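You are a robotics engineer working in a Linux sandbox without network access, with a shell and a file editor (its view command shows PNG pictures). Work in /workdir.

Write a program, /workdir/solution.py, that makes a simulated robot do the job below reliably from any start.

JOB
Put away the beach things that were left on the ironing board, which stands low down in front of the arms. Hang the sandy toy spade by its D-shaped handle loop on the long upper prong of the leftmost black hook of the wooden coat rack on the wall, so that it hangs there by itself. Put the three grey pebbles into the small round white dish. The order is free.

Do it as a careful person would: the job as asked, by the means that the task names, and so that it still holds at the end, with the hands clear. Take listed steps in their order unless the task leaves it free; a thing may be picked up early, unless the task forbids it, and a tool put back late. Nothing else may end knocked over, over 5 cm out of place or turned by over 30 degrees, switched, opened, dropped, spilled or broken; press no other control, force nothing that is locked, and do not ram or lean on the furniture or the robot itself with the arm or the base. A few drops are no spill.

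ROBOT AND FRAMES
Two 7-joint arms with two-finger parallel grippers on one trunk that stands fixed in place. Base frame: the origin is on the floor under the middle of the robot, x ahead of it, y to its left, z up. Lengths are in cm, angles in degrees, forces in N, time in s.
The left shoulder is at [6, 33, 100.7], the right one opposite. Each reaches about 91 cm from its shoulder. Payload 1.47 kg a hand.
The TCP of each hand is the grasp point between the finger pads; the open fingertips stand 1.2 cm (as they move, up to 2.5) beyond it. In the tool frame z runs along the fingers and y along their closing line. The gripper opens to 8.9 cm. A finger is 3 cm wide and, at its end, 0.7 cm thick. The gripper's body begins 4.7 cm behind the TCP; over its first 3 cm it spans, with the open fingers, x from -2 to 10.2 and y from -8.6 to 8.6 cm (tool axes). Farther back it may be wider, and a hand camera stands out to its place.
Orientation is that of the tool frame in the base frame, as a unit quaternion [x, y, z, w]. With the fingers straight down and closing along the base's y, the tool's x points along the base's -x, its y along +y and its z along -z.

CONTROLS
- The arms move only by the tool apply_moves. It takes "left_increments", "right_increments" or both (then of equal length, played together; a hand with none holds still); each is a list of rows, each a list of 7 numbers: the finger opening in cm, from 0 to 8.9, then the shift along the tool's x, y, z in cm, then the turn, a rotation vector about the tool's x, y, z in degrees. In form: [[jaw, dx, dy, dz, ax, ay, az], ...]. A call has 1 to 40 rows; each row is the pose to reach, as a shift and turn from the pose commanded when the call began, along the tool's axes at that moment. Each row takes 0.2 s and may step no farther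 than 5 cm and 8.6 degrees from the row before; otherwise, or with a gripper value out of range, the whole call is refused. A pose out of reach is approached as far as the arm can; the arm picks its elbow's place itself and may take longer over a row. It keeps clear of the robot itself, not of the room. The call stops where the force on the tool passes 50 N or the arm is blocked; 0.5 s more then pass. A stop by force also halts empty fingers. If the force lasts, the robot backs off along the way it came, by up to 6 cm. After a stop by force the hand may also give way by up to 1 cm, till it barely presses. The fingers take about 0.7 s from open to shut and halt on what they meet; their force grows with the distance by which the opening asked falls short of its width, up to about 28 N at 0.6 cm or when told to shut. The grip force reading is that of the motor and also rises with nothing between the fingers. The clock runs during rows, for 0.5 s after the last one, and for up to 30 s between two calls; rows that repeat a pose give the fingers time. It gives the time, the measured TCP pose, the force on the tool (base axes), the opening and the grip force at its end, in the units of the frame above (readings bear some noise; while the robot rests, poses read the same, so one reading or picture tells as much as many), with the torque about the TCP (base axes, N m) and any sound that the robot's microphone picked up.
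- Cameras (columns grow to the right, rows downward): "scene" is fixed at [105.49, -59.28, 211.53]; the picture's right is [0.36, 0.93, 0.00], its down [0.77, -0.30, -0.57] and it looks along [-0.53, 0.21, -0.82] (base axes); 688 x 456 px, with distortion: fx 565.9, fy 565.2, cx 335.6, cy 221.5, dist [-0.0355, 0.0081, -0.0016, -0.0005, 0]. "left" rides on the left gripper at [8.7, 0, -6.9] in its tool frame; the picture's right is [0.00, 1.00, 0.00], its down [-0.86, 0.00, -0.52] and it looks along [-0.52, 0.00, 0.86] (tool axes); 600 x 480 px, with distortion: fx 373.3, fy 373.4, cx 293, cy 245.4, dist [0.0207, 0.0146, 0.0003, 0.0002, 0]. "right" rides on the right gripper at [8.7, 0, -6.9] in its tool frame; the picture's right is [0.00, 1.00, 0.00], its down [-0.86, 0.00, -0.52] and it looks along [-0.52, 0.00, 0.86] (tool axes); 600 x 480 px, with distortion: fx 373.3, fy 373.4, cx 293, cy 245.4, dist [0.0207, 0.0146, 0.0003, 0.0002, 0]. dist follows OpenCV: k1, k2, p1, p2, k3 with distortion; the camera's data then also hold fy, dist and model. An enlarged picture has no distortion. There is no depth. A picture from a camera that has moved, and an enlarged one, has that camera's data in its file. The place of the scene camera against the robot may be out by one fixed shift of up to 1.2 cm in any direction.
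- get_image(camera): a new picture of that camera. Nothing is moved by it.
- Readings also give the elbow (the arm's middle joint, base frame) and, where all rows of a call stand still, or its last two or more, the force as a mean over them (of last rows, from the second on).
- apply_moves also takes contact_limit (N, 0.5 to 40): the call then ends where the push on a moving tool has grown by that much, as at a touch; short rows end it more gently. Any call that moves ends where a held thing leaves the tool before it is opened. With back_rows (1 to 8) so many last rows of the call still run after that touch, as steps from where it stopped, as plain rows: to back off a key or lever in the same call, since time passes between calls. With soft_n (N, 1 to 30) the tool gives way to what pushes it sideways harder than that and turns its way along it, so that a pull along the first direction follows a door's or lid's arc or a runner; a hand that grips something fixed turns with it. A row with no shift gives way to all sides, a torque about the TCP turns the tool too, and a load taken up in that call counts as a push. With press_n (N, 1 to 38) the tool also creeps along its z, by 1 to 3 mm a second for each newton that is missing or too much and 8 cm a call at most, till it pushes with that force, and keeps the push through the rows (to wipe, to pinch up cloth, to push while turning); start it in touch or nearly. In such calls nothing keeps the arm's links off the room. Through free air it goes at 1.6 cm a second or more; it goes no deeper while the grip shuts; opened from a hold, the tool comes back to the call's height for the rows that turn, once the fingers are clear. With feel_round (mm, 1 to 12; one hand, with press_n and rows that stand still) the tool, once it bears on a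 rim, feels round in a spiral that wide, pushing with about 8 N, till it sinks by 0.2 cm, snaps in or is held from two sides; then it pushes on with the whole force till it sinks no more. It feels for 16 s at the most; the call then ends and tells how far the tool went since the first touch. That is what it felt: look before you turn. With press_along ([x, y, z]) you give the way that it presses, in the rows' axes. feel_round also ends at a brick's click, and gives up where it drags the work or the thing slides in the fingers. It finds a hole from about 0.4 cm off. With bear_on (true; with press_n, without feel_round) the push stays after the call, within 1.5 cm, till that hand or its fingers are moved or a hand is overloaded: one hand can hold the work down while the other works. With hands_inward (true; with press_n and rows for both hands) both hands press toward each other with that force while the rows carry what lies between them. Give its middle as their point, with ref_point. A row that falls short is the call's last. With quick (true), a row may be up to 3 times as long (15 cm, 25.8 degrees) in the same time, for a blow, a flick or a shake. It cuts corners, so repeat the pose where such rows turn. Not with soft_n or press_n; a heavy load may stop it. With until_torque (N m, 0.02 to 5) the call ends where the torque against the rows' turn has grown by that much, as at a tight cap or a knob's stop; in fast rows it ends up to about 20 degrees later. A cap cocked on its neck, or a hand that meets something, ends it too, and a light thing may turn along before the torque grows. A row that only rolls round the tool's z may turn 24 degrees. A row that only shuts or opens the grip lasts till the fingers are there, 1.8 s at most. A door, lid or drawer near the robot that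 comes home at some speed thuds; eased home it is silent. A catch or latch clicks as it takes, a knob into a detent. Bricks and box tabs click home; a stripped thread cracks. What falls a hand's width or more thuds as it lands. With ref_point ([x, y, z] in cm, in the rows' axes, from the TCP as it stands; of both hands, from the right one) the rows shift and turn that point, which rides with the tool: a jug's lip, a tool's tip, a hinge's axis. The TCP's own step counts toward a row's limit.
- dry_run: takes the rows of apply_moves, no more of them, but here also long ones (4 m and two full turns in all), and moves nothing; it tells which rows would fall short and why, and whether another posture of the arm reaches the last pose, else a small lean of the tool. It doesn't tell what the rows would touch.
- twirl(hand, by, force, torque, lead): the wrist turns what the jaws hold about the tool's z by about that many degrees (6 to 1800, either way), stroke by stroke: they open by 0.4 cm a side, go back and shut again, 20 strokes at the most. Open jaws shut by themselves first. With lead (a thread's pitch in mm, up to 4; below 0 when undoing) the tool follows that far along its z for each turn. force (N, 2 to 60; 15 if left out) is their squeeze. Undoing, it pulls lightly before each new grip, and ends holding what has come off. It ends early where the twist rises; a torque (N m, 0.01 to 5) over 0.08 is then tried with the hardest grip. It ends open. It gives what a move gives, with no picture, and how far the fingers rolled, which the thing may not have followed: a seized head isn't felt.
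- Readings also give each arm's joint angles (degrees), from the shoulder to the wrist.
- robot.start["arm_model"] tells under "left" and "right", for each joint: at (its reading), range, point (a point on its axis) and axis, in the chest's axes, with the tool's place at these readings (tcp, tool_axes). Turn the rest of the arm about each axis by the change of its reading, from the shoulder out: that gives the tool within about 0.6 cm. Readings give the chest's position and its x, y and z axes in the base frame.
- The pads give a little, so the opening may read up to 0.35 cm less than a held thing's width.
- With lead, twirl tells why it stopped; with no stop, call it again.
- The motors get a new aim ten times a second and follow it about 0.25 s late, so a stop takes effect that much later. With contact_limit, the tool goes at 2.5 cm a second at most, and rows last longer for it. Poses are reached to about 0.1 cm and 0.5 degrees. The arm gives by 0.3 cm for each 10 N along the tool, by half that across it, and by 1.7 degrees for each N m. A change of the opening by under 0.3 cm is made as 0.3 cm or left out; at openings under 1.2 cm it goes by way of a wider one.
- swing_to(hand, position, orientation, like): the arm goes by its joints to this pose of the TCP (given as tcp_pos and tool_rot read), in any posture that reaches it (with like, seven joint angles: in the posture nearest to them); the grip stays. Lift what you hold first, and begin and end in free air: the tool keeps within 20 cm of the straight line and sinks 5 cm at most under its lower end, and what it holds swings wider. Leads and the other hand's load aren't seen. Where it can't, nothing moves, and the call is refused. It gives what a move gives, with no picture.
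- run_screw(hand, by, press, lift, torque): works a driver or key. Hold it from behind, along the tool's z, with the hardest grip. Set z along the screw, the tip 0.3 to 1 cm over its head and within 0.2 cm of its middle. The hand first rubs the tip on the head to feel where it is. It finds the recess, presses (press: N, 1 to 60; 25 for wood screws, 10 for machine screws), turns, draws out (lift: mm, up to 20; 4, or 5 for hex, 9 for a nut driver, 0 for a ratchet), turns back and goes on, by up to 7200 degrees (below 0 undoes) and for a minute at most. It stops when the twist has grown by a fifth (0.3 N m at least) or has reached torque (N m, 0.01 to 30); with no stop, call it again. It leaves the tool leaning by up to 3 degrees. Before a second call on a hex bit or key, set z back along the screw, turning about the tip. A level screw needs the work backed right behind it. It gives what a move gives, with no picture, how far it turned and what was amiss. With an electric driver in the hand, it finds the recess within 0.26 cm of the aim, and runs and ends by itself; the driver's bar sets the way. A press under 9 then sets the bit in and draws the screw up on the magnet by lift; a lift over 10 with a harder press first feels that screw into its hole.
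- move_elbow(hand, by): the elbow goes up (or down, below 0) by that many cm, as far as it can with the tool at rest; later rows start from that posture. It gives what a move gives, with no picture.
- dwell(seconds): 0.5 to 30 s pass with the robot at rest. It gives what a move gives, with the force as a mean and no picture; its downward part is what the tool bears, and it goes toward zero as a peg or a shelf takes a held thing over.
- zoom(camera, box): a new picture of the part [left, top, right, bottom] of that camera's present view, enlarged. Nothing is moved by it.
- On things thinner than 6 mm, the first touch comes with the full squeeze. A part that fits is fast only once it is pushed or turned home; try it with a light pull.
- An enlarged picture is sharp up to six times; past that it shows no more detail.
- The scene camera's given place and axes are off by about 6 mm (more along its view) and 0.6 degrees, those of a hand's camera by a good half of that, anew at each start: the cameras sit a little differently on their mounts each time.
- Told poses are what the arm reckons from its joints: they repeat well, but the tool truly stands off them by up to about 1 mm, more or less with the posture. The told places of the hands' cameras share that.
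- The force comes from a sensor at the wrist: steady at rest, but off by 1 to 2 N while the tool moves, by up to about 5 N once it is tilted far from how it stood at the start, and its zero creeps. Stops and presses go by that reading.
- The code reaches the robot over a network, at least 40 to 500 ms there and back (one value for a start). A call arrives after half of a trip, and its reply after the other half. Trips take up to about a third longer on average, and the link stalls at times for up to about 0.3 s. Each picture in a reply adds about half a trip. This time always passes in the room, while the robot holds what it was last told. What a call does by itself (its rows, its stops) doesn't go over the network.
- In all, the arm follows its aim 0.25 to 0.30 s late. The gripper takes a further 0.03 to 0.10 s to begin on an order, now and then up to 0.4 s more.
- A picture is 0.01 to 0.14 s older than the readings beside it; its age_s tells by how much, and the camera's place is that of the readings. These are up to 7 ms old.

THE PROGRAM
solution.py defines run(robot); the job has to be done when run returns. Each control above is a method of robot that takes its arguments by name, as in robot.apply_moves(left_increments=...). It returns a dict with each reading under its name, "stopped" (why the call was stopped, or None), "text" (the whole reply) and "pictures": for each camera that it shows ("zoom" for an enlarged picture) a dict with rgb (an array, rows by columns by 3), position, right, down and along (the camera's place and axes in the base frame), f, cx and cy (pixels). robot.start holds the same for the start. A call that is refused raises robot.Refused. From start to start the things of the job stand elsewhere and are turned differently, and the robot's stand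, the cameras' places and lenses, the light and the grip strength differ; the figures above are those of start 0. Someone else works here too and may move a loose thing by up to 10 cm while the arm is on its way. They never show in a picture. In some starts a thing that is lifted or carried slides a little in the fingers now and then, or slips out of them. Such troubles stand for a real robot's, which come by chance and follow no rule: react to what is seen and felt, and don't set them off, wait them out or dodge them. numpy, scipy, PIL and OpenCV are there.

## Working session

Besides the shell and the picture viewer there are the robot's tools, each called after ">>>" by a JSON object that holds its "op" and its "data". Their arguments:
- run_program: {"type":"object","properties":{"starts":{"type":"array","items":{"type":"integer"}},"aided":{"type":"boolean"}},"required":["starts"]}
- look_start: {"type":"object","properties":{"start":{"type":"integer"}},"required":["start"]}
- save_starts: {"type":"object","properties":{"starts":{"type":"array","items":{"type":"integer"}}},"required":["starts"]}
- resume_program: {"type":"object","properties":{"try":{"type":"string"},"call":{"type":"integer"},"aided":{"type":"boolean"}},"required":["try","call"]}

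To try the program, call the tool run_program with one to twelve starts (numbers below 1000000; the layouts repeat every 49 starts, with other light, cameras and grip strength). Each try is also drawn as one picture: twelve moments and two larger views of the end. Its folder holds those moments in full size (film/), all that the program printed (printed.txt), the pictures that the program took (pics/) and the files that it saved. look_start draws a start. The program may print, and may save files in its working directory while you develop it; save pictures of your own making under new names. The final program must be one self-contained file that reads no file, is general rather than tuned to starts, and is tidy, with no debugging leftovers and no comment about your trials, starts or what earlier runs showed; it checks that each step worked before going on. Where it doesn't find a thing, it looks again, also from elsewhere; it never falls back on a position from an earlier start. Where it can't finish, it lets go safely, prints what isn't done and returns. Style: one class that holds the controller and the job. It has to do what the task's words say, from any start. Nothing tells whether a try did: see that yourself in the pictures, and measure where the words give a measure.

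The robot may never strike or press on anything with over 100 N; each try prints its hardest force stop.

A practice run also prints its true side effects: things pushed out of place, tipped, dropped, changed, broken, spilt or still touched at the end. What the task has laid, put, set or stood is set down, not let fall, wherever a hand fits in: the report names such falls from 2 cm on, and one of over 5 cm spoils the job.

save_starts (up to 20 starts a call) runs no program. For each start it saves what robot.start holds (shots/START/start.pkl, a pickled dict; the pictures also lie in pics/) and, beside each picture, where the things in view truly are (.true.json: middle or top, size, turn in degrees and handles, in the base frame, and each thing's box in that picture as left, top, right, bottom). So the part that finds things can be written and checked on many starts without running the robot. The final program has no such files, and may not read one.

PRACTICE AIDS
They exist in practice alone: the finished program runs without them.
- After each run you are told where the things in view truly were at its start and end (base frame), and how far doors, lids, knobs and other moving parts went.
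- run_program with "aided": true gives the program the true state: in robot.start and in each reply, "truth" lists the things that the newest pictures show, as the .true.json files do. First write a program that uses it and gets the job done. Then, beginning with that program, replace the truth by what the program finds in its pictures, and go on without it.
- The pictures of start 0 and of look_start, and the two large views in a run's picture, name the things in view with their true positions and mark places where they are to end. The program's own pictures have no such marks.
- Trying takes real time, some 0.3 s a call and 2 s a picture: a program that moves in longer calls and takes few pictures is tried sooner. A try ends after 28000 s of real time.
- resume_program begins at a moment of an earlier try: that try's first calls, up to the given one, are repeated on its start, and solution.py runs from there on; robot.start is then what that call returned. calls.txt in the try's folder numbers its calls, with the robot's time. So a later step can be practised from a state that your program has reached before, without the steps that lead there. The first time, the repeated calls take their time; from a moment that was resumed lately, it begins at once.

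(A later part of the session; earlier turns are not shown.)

View /workdir/tmp/ev0.png

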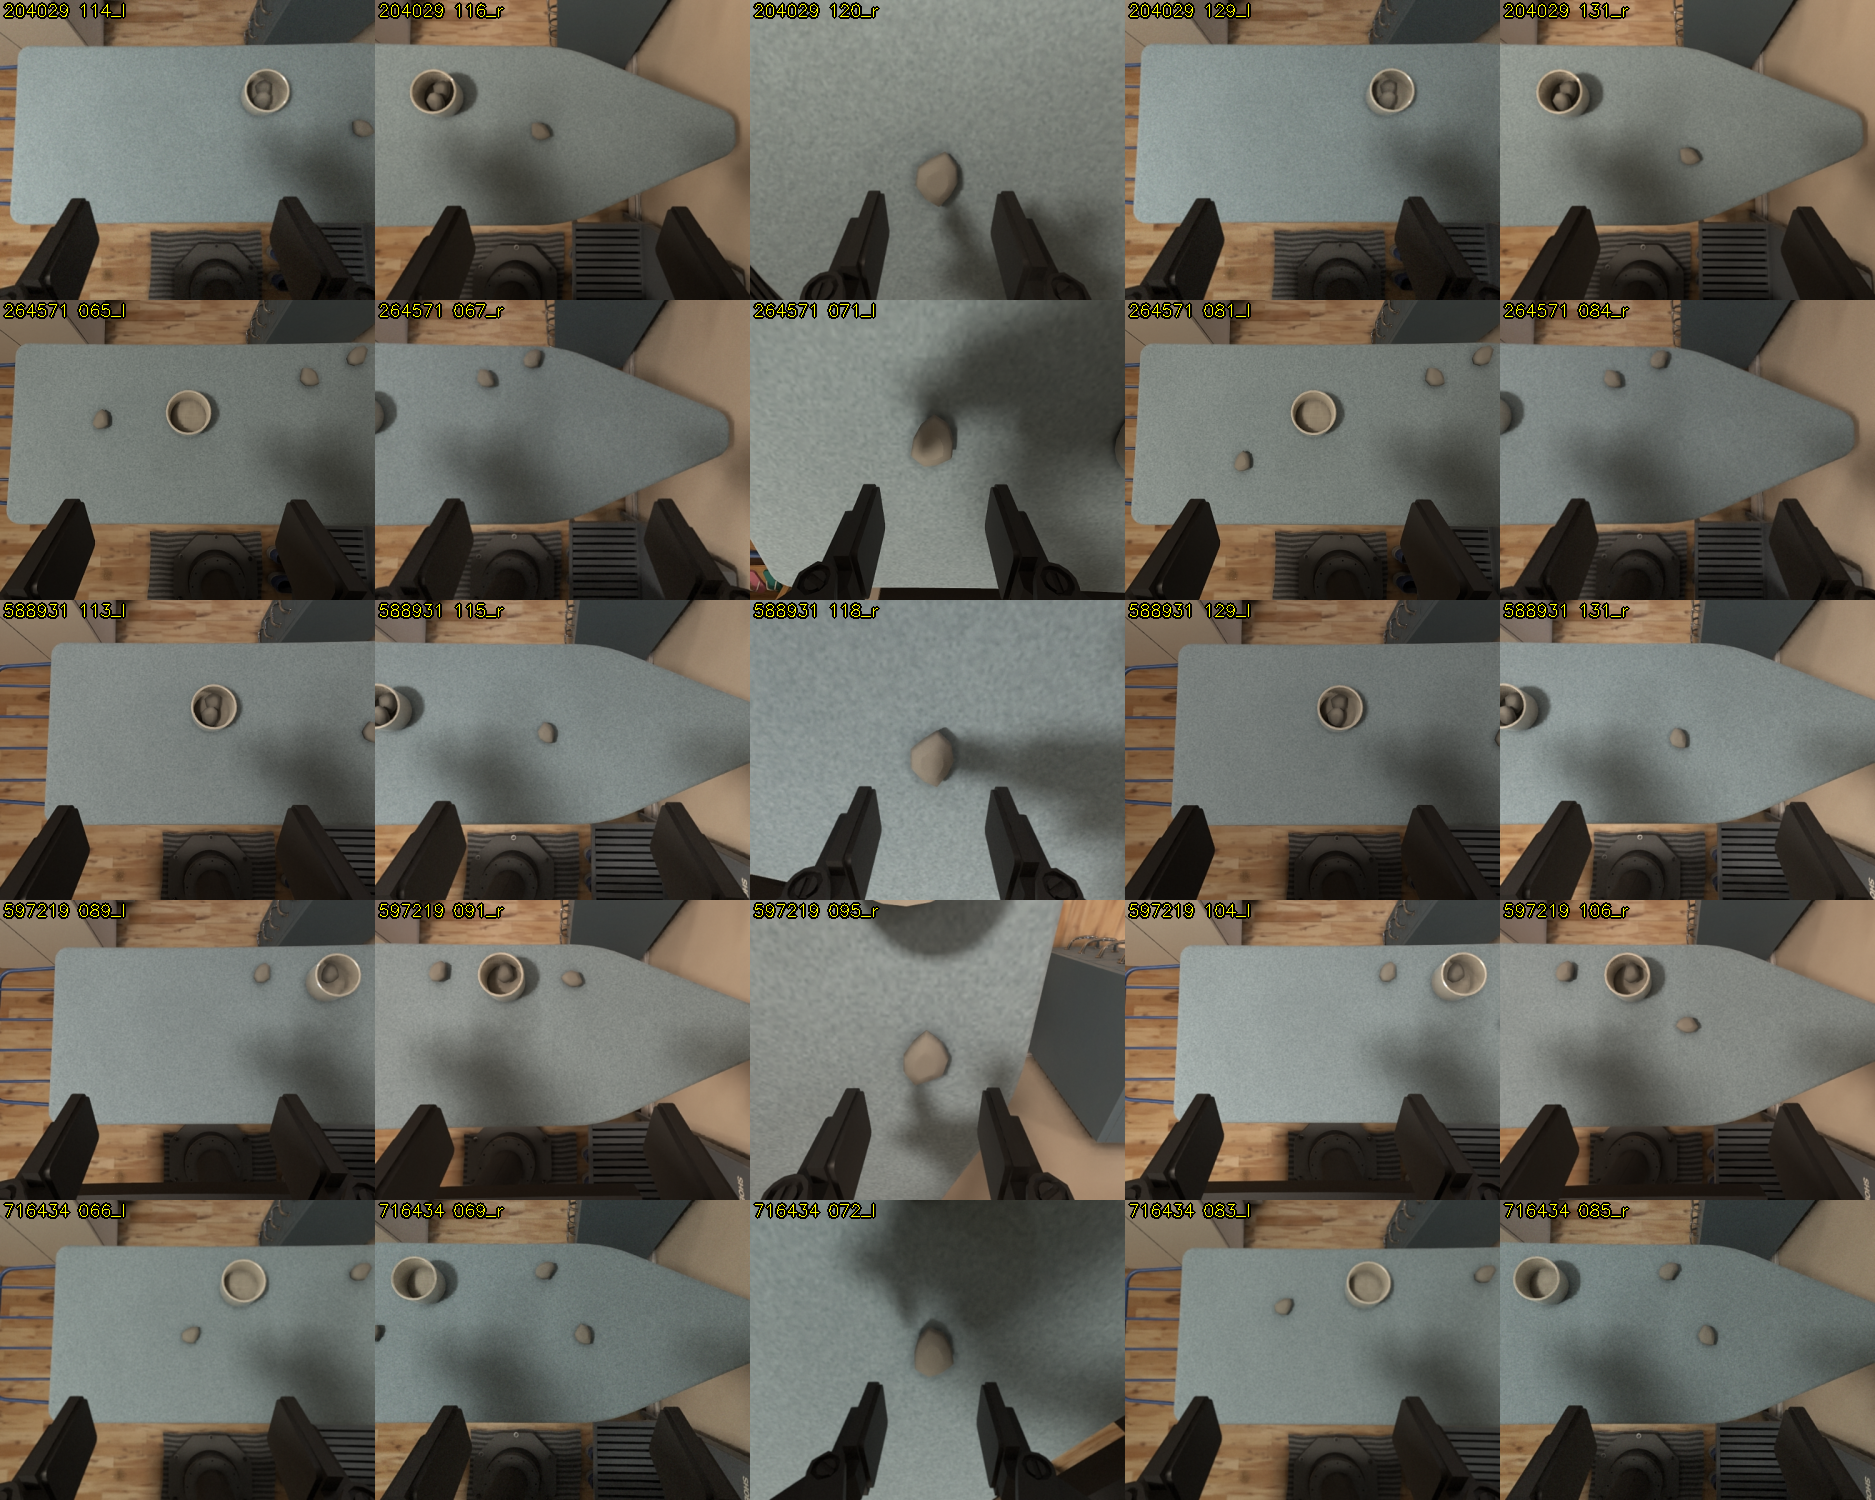

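View /workdir/tmp/ev1.png

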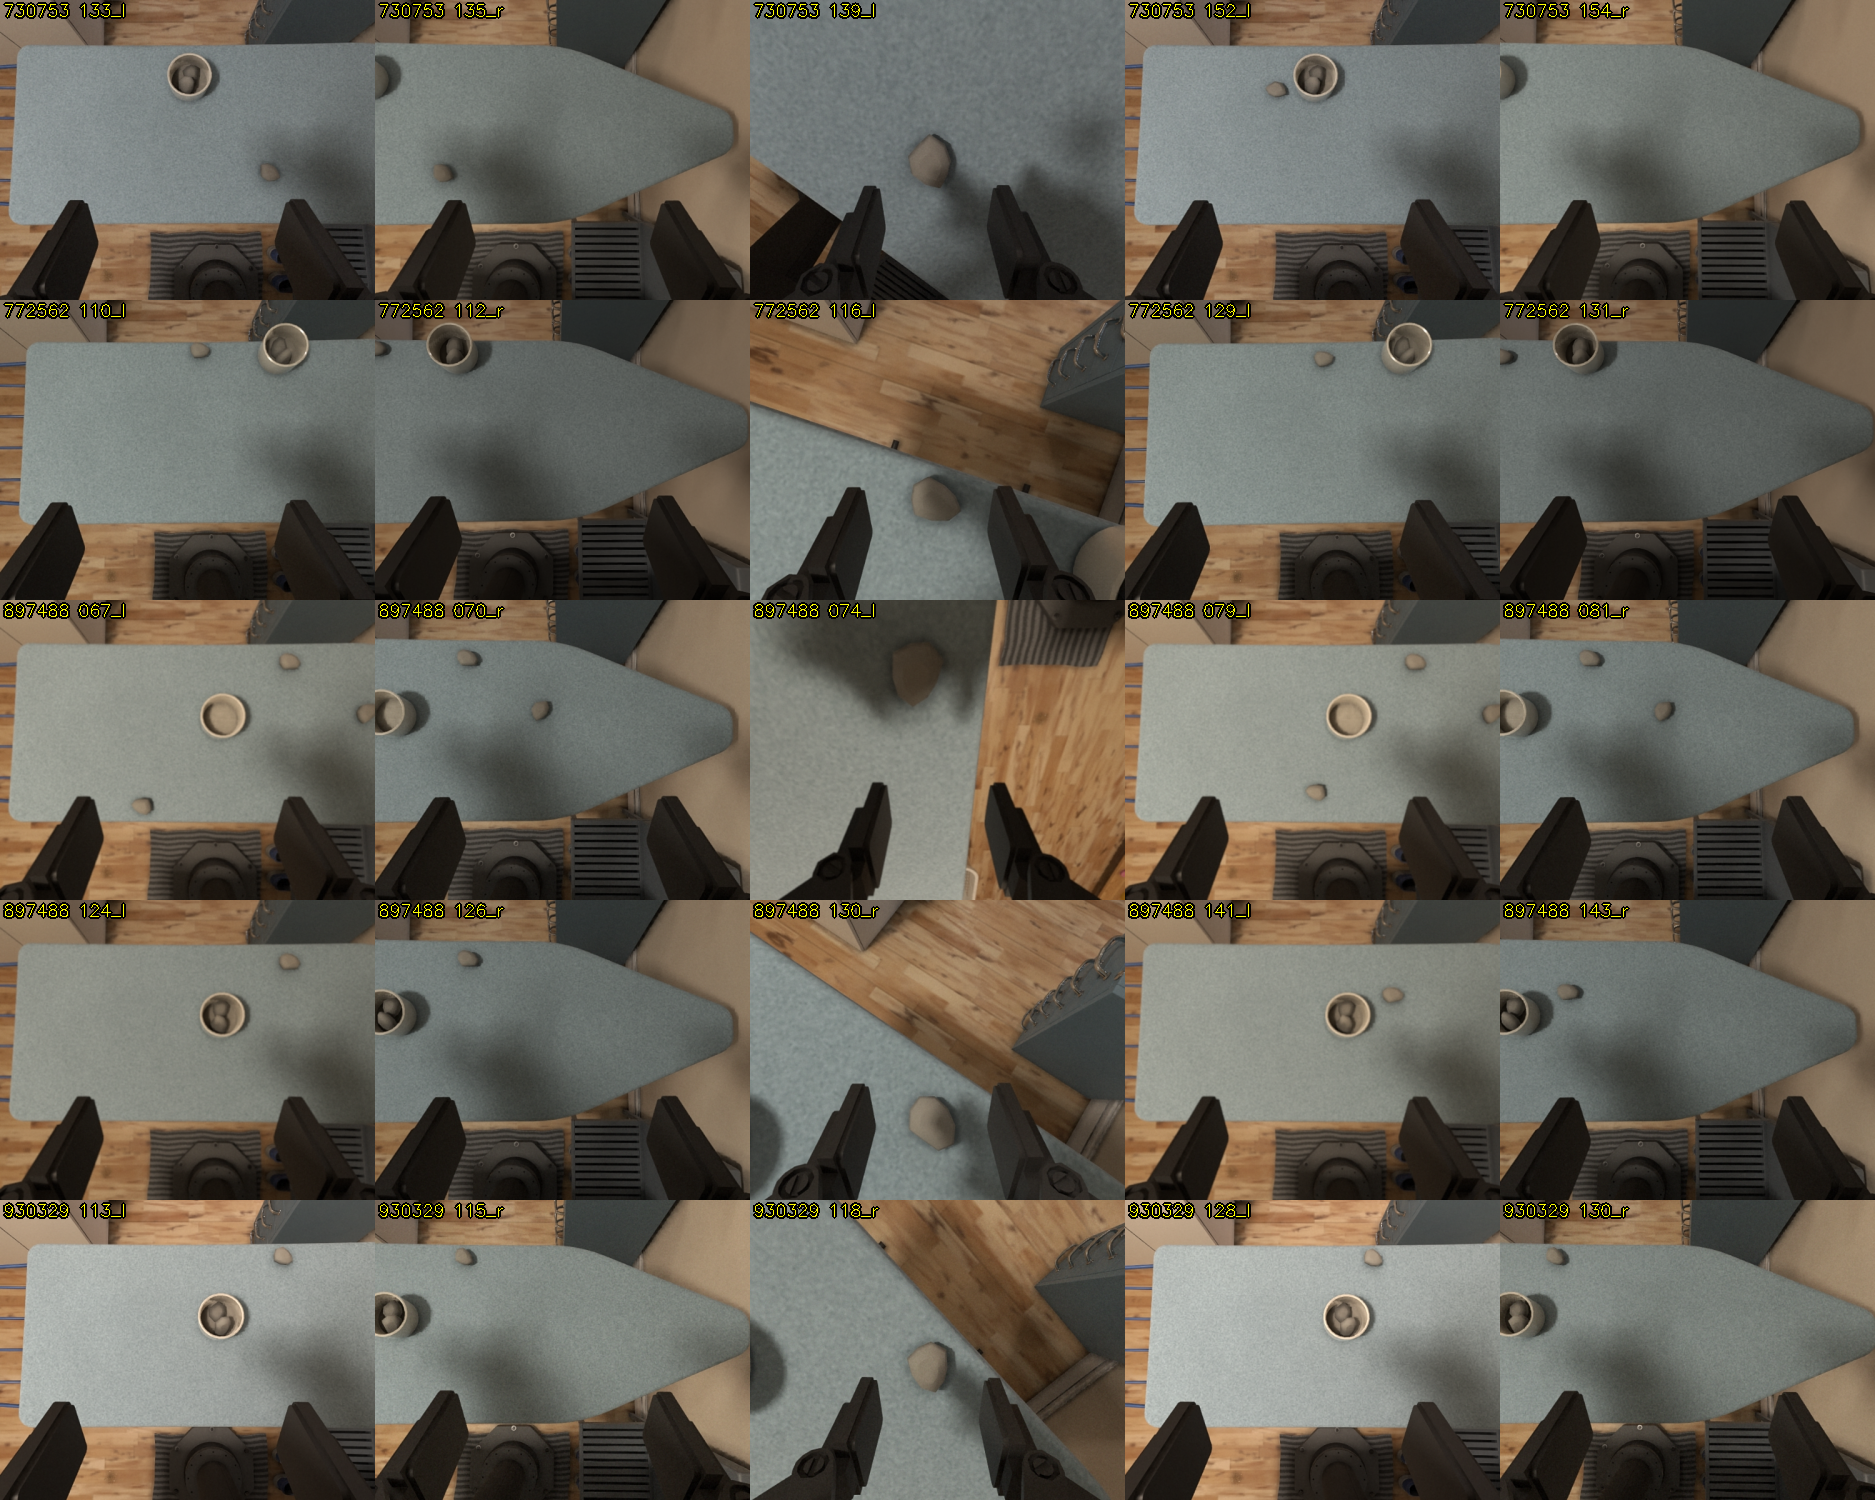

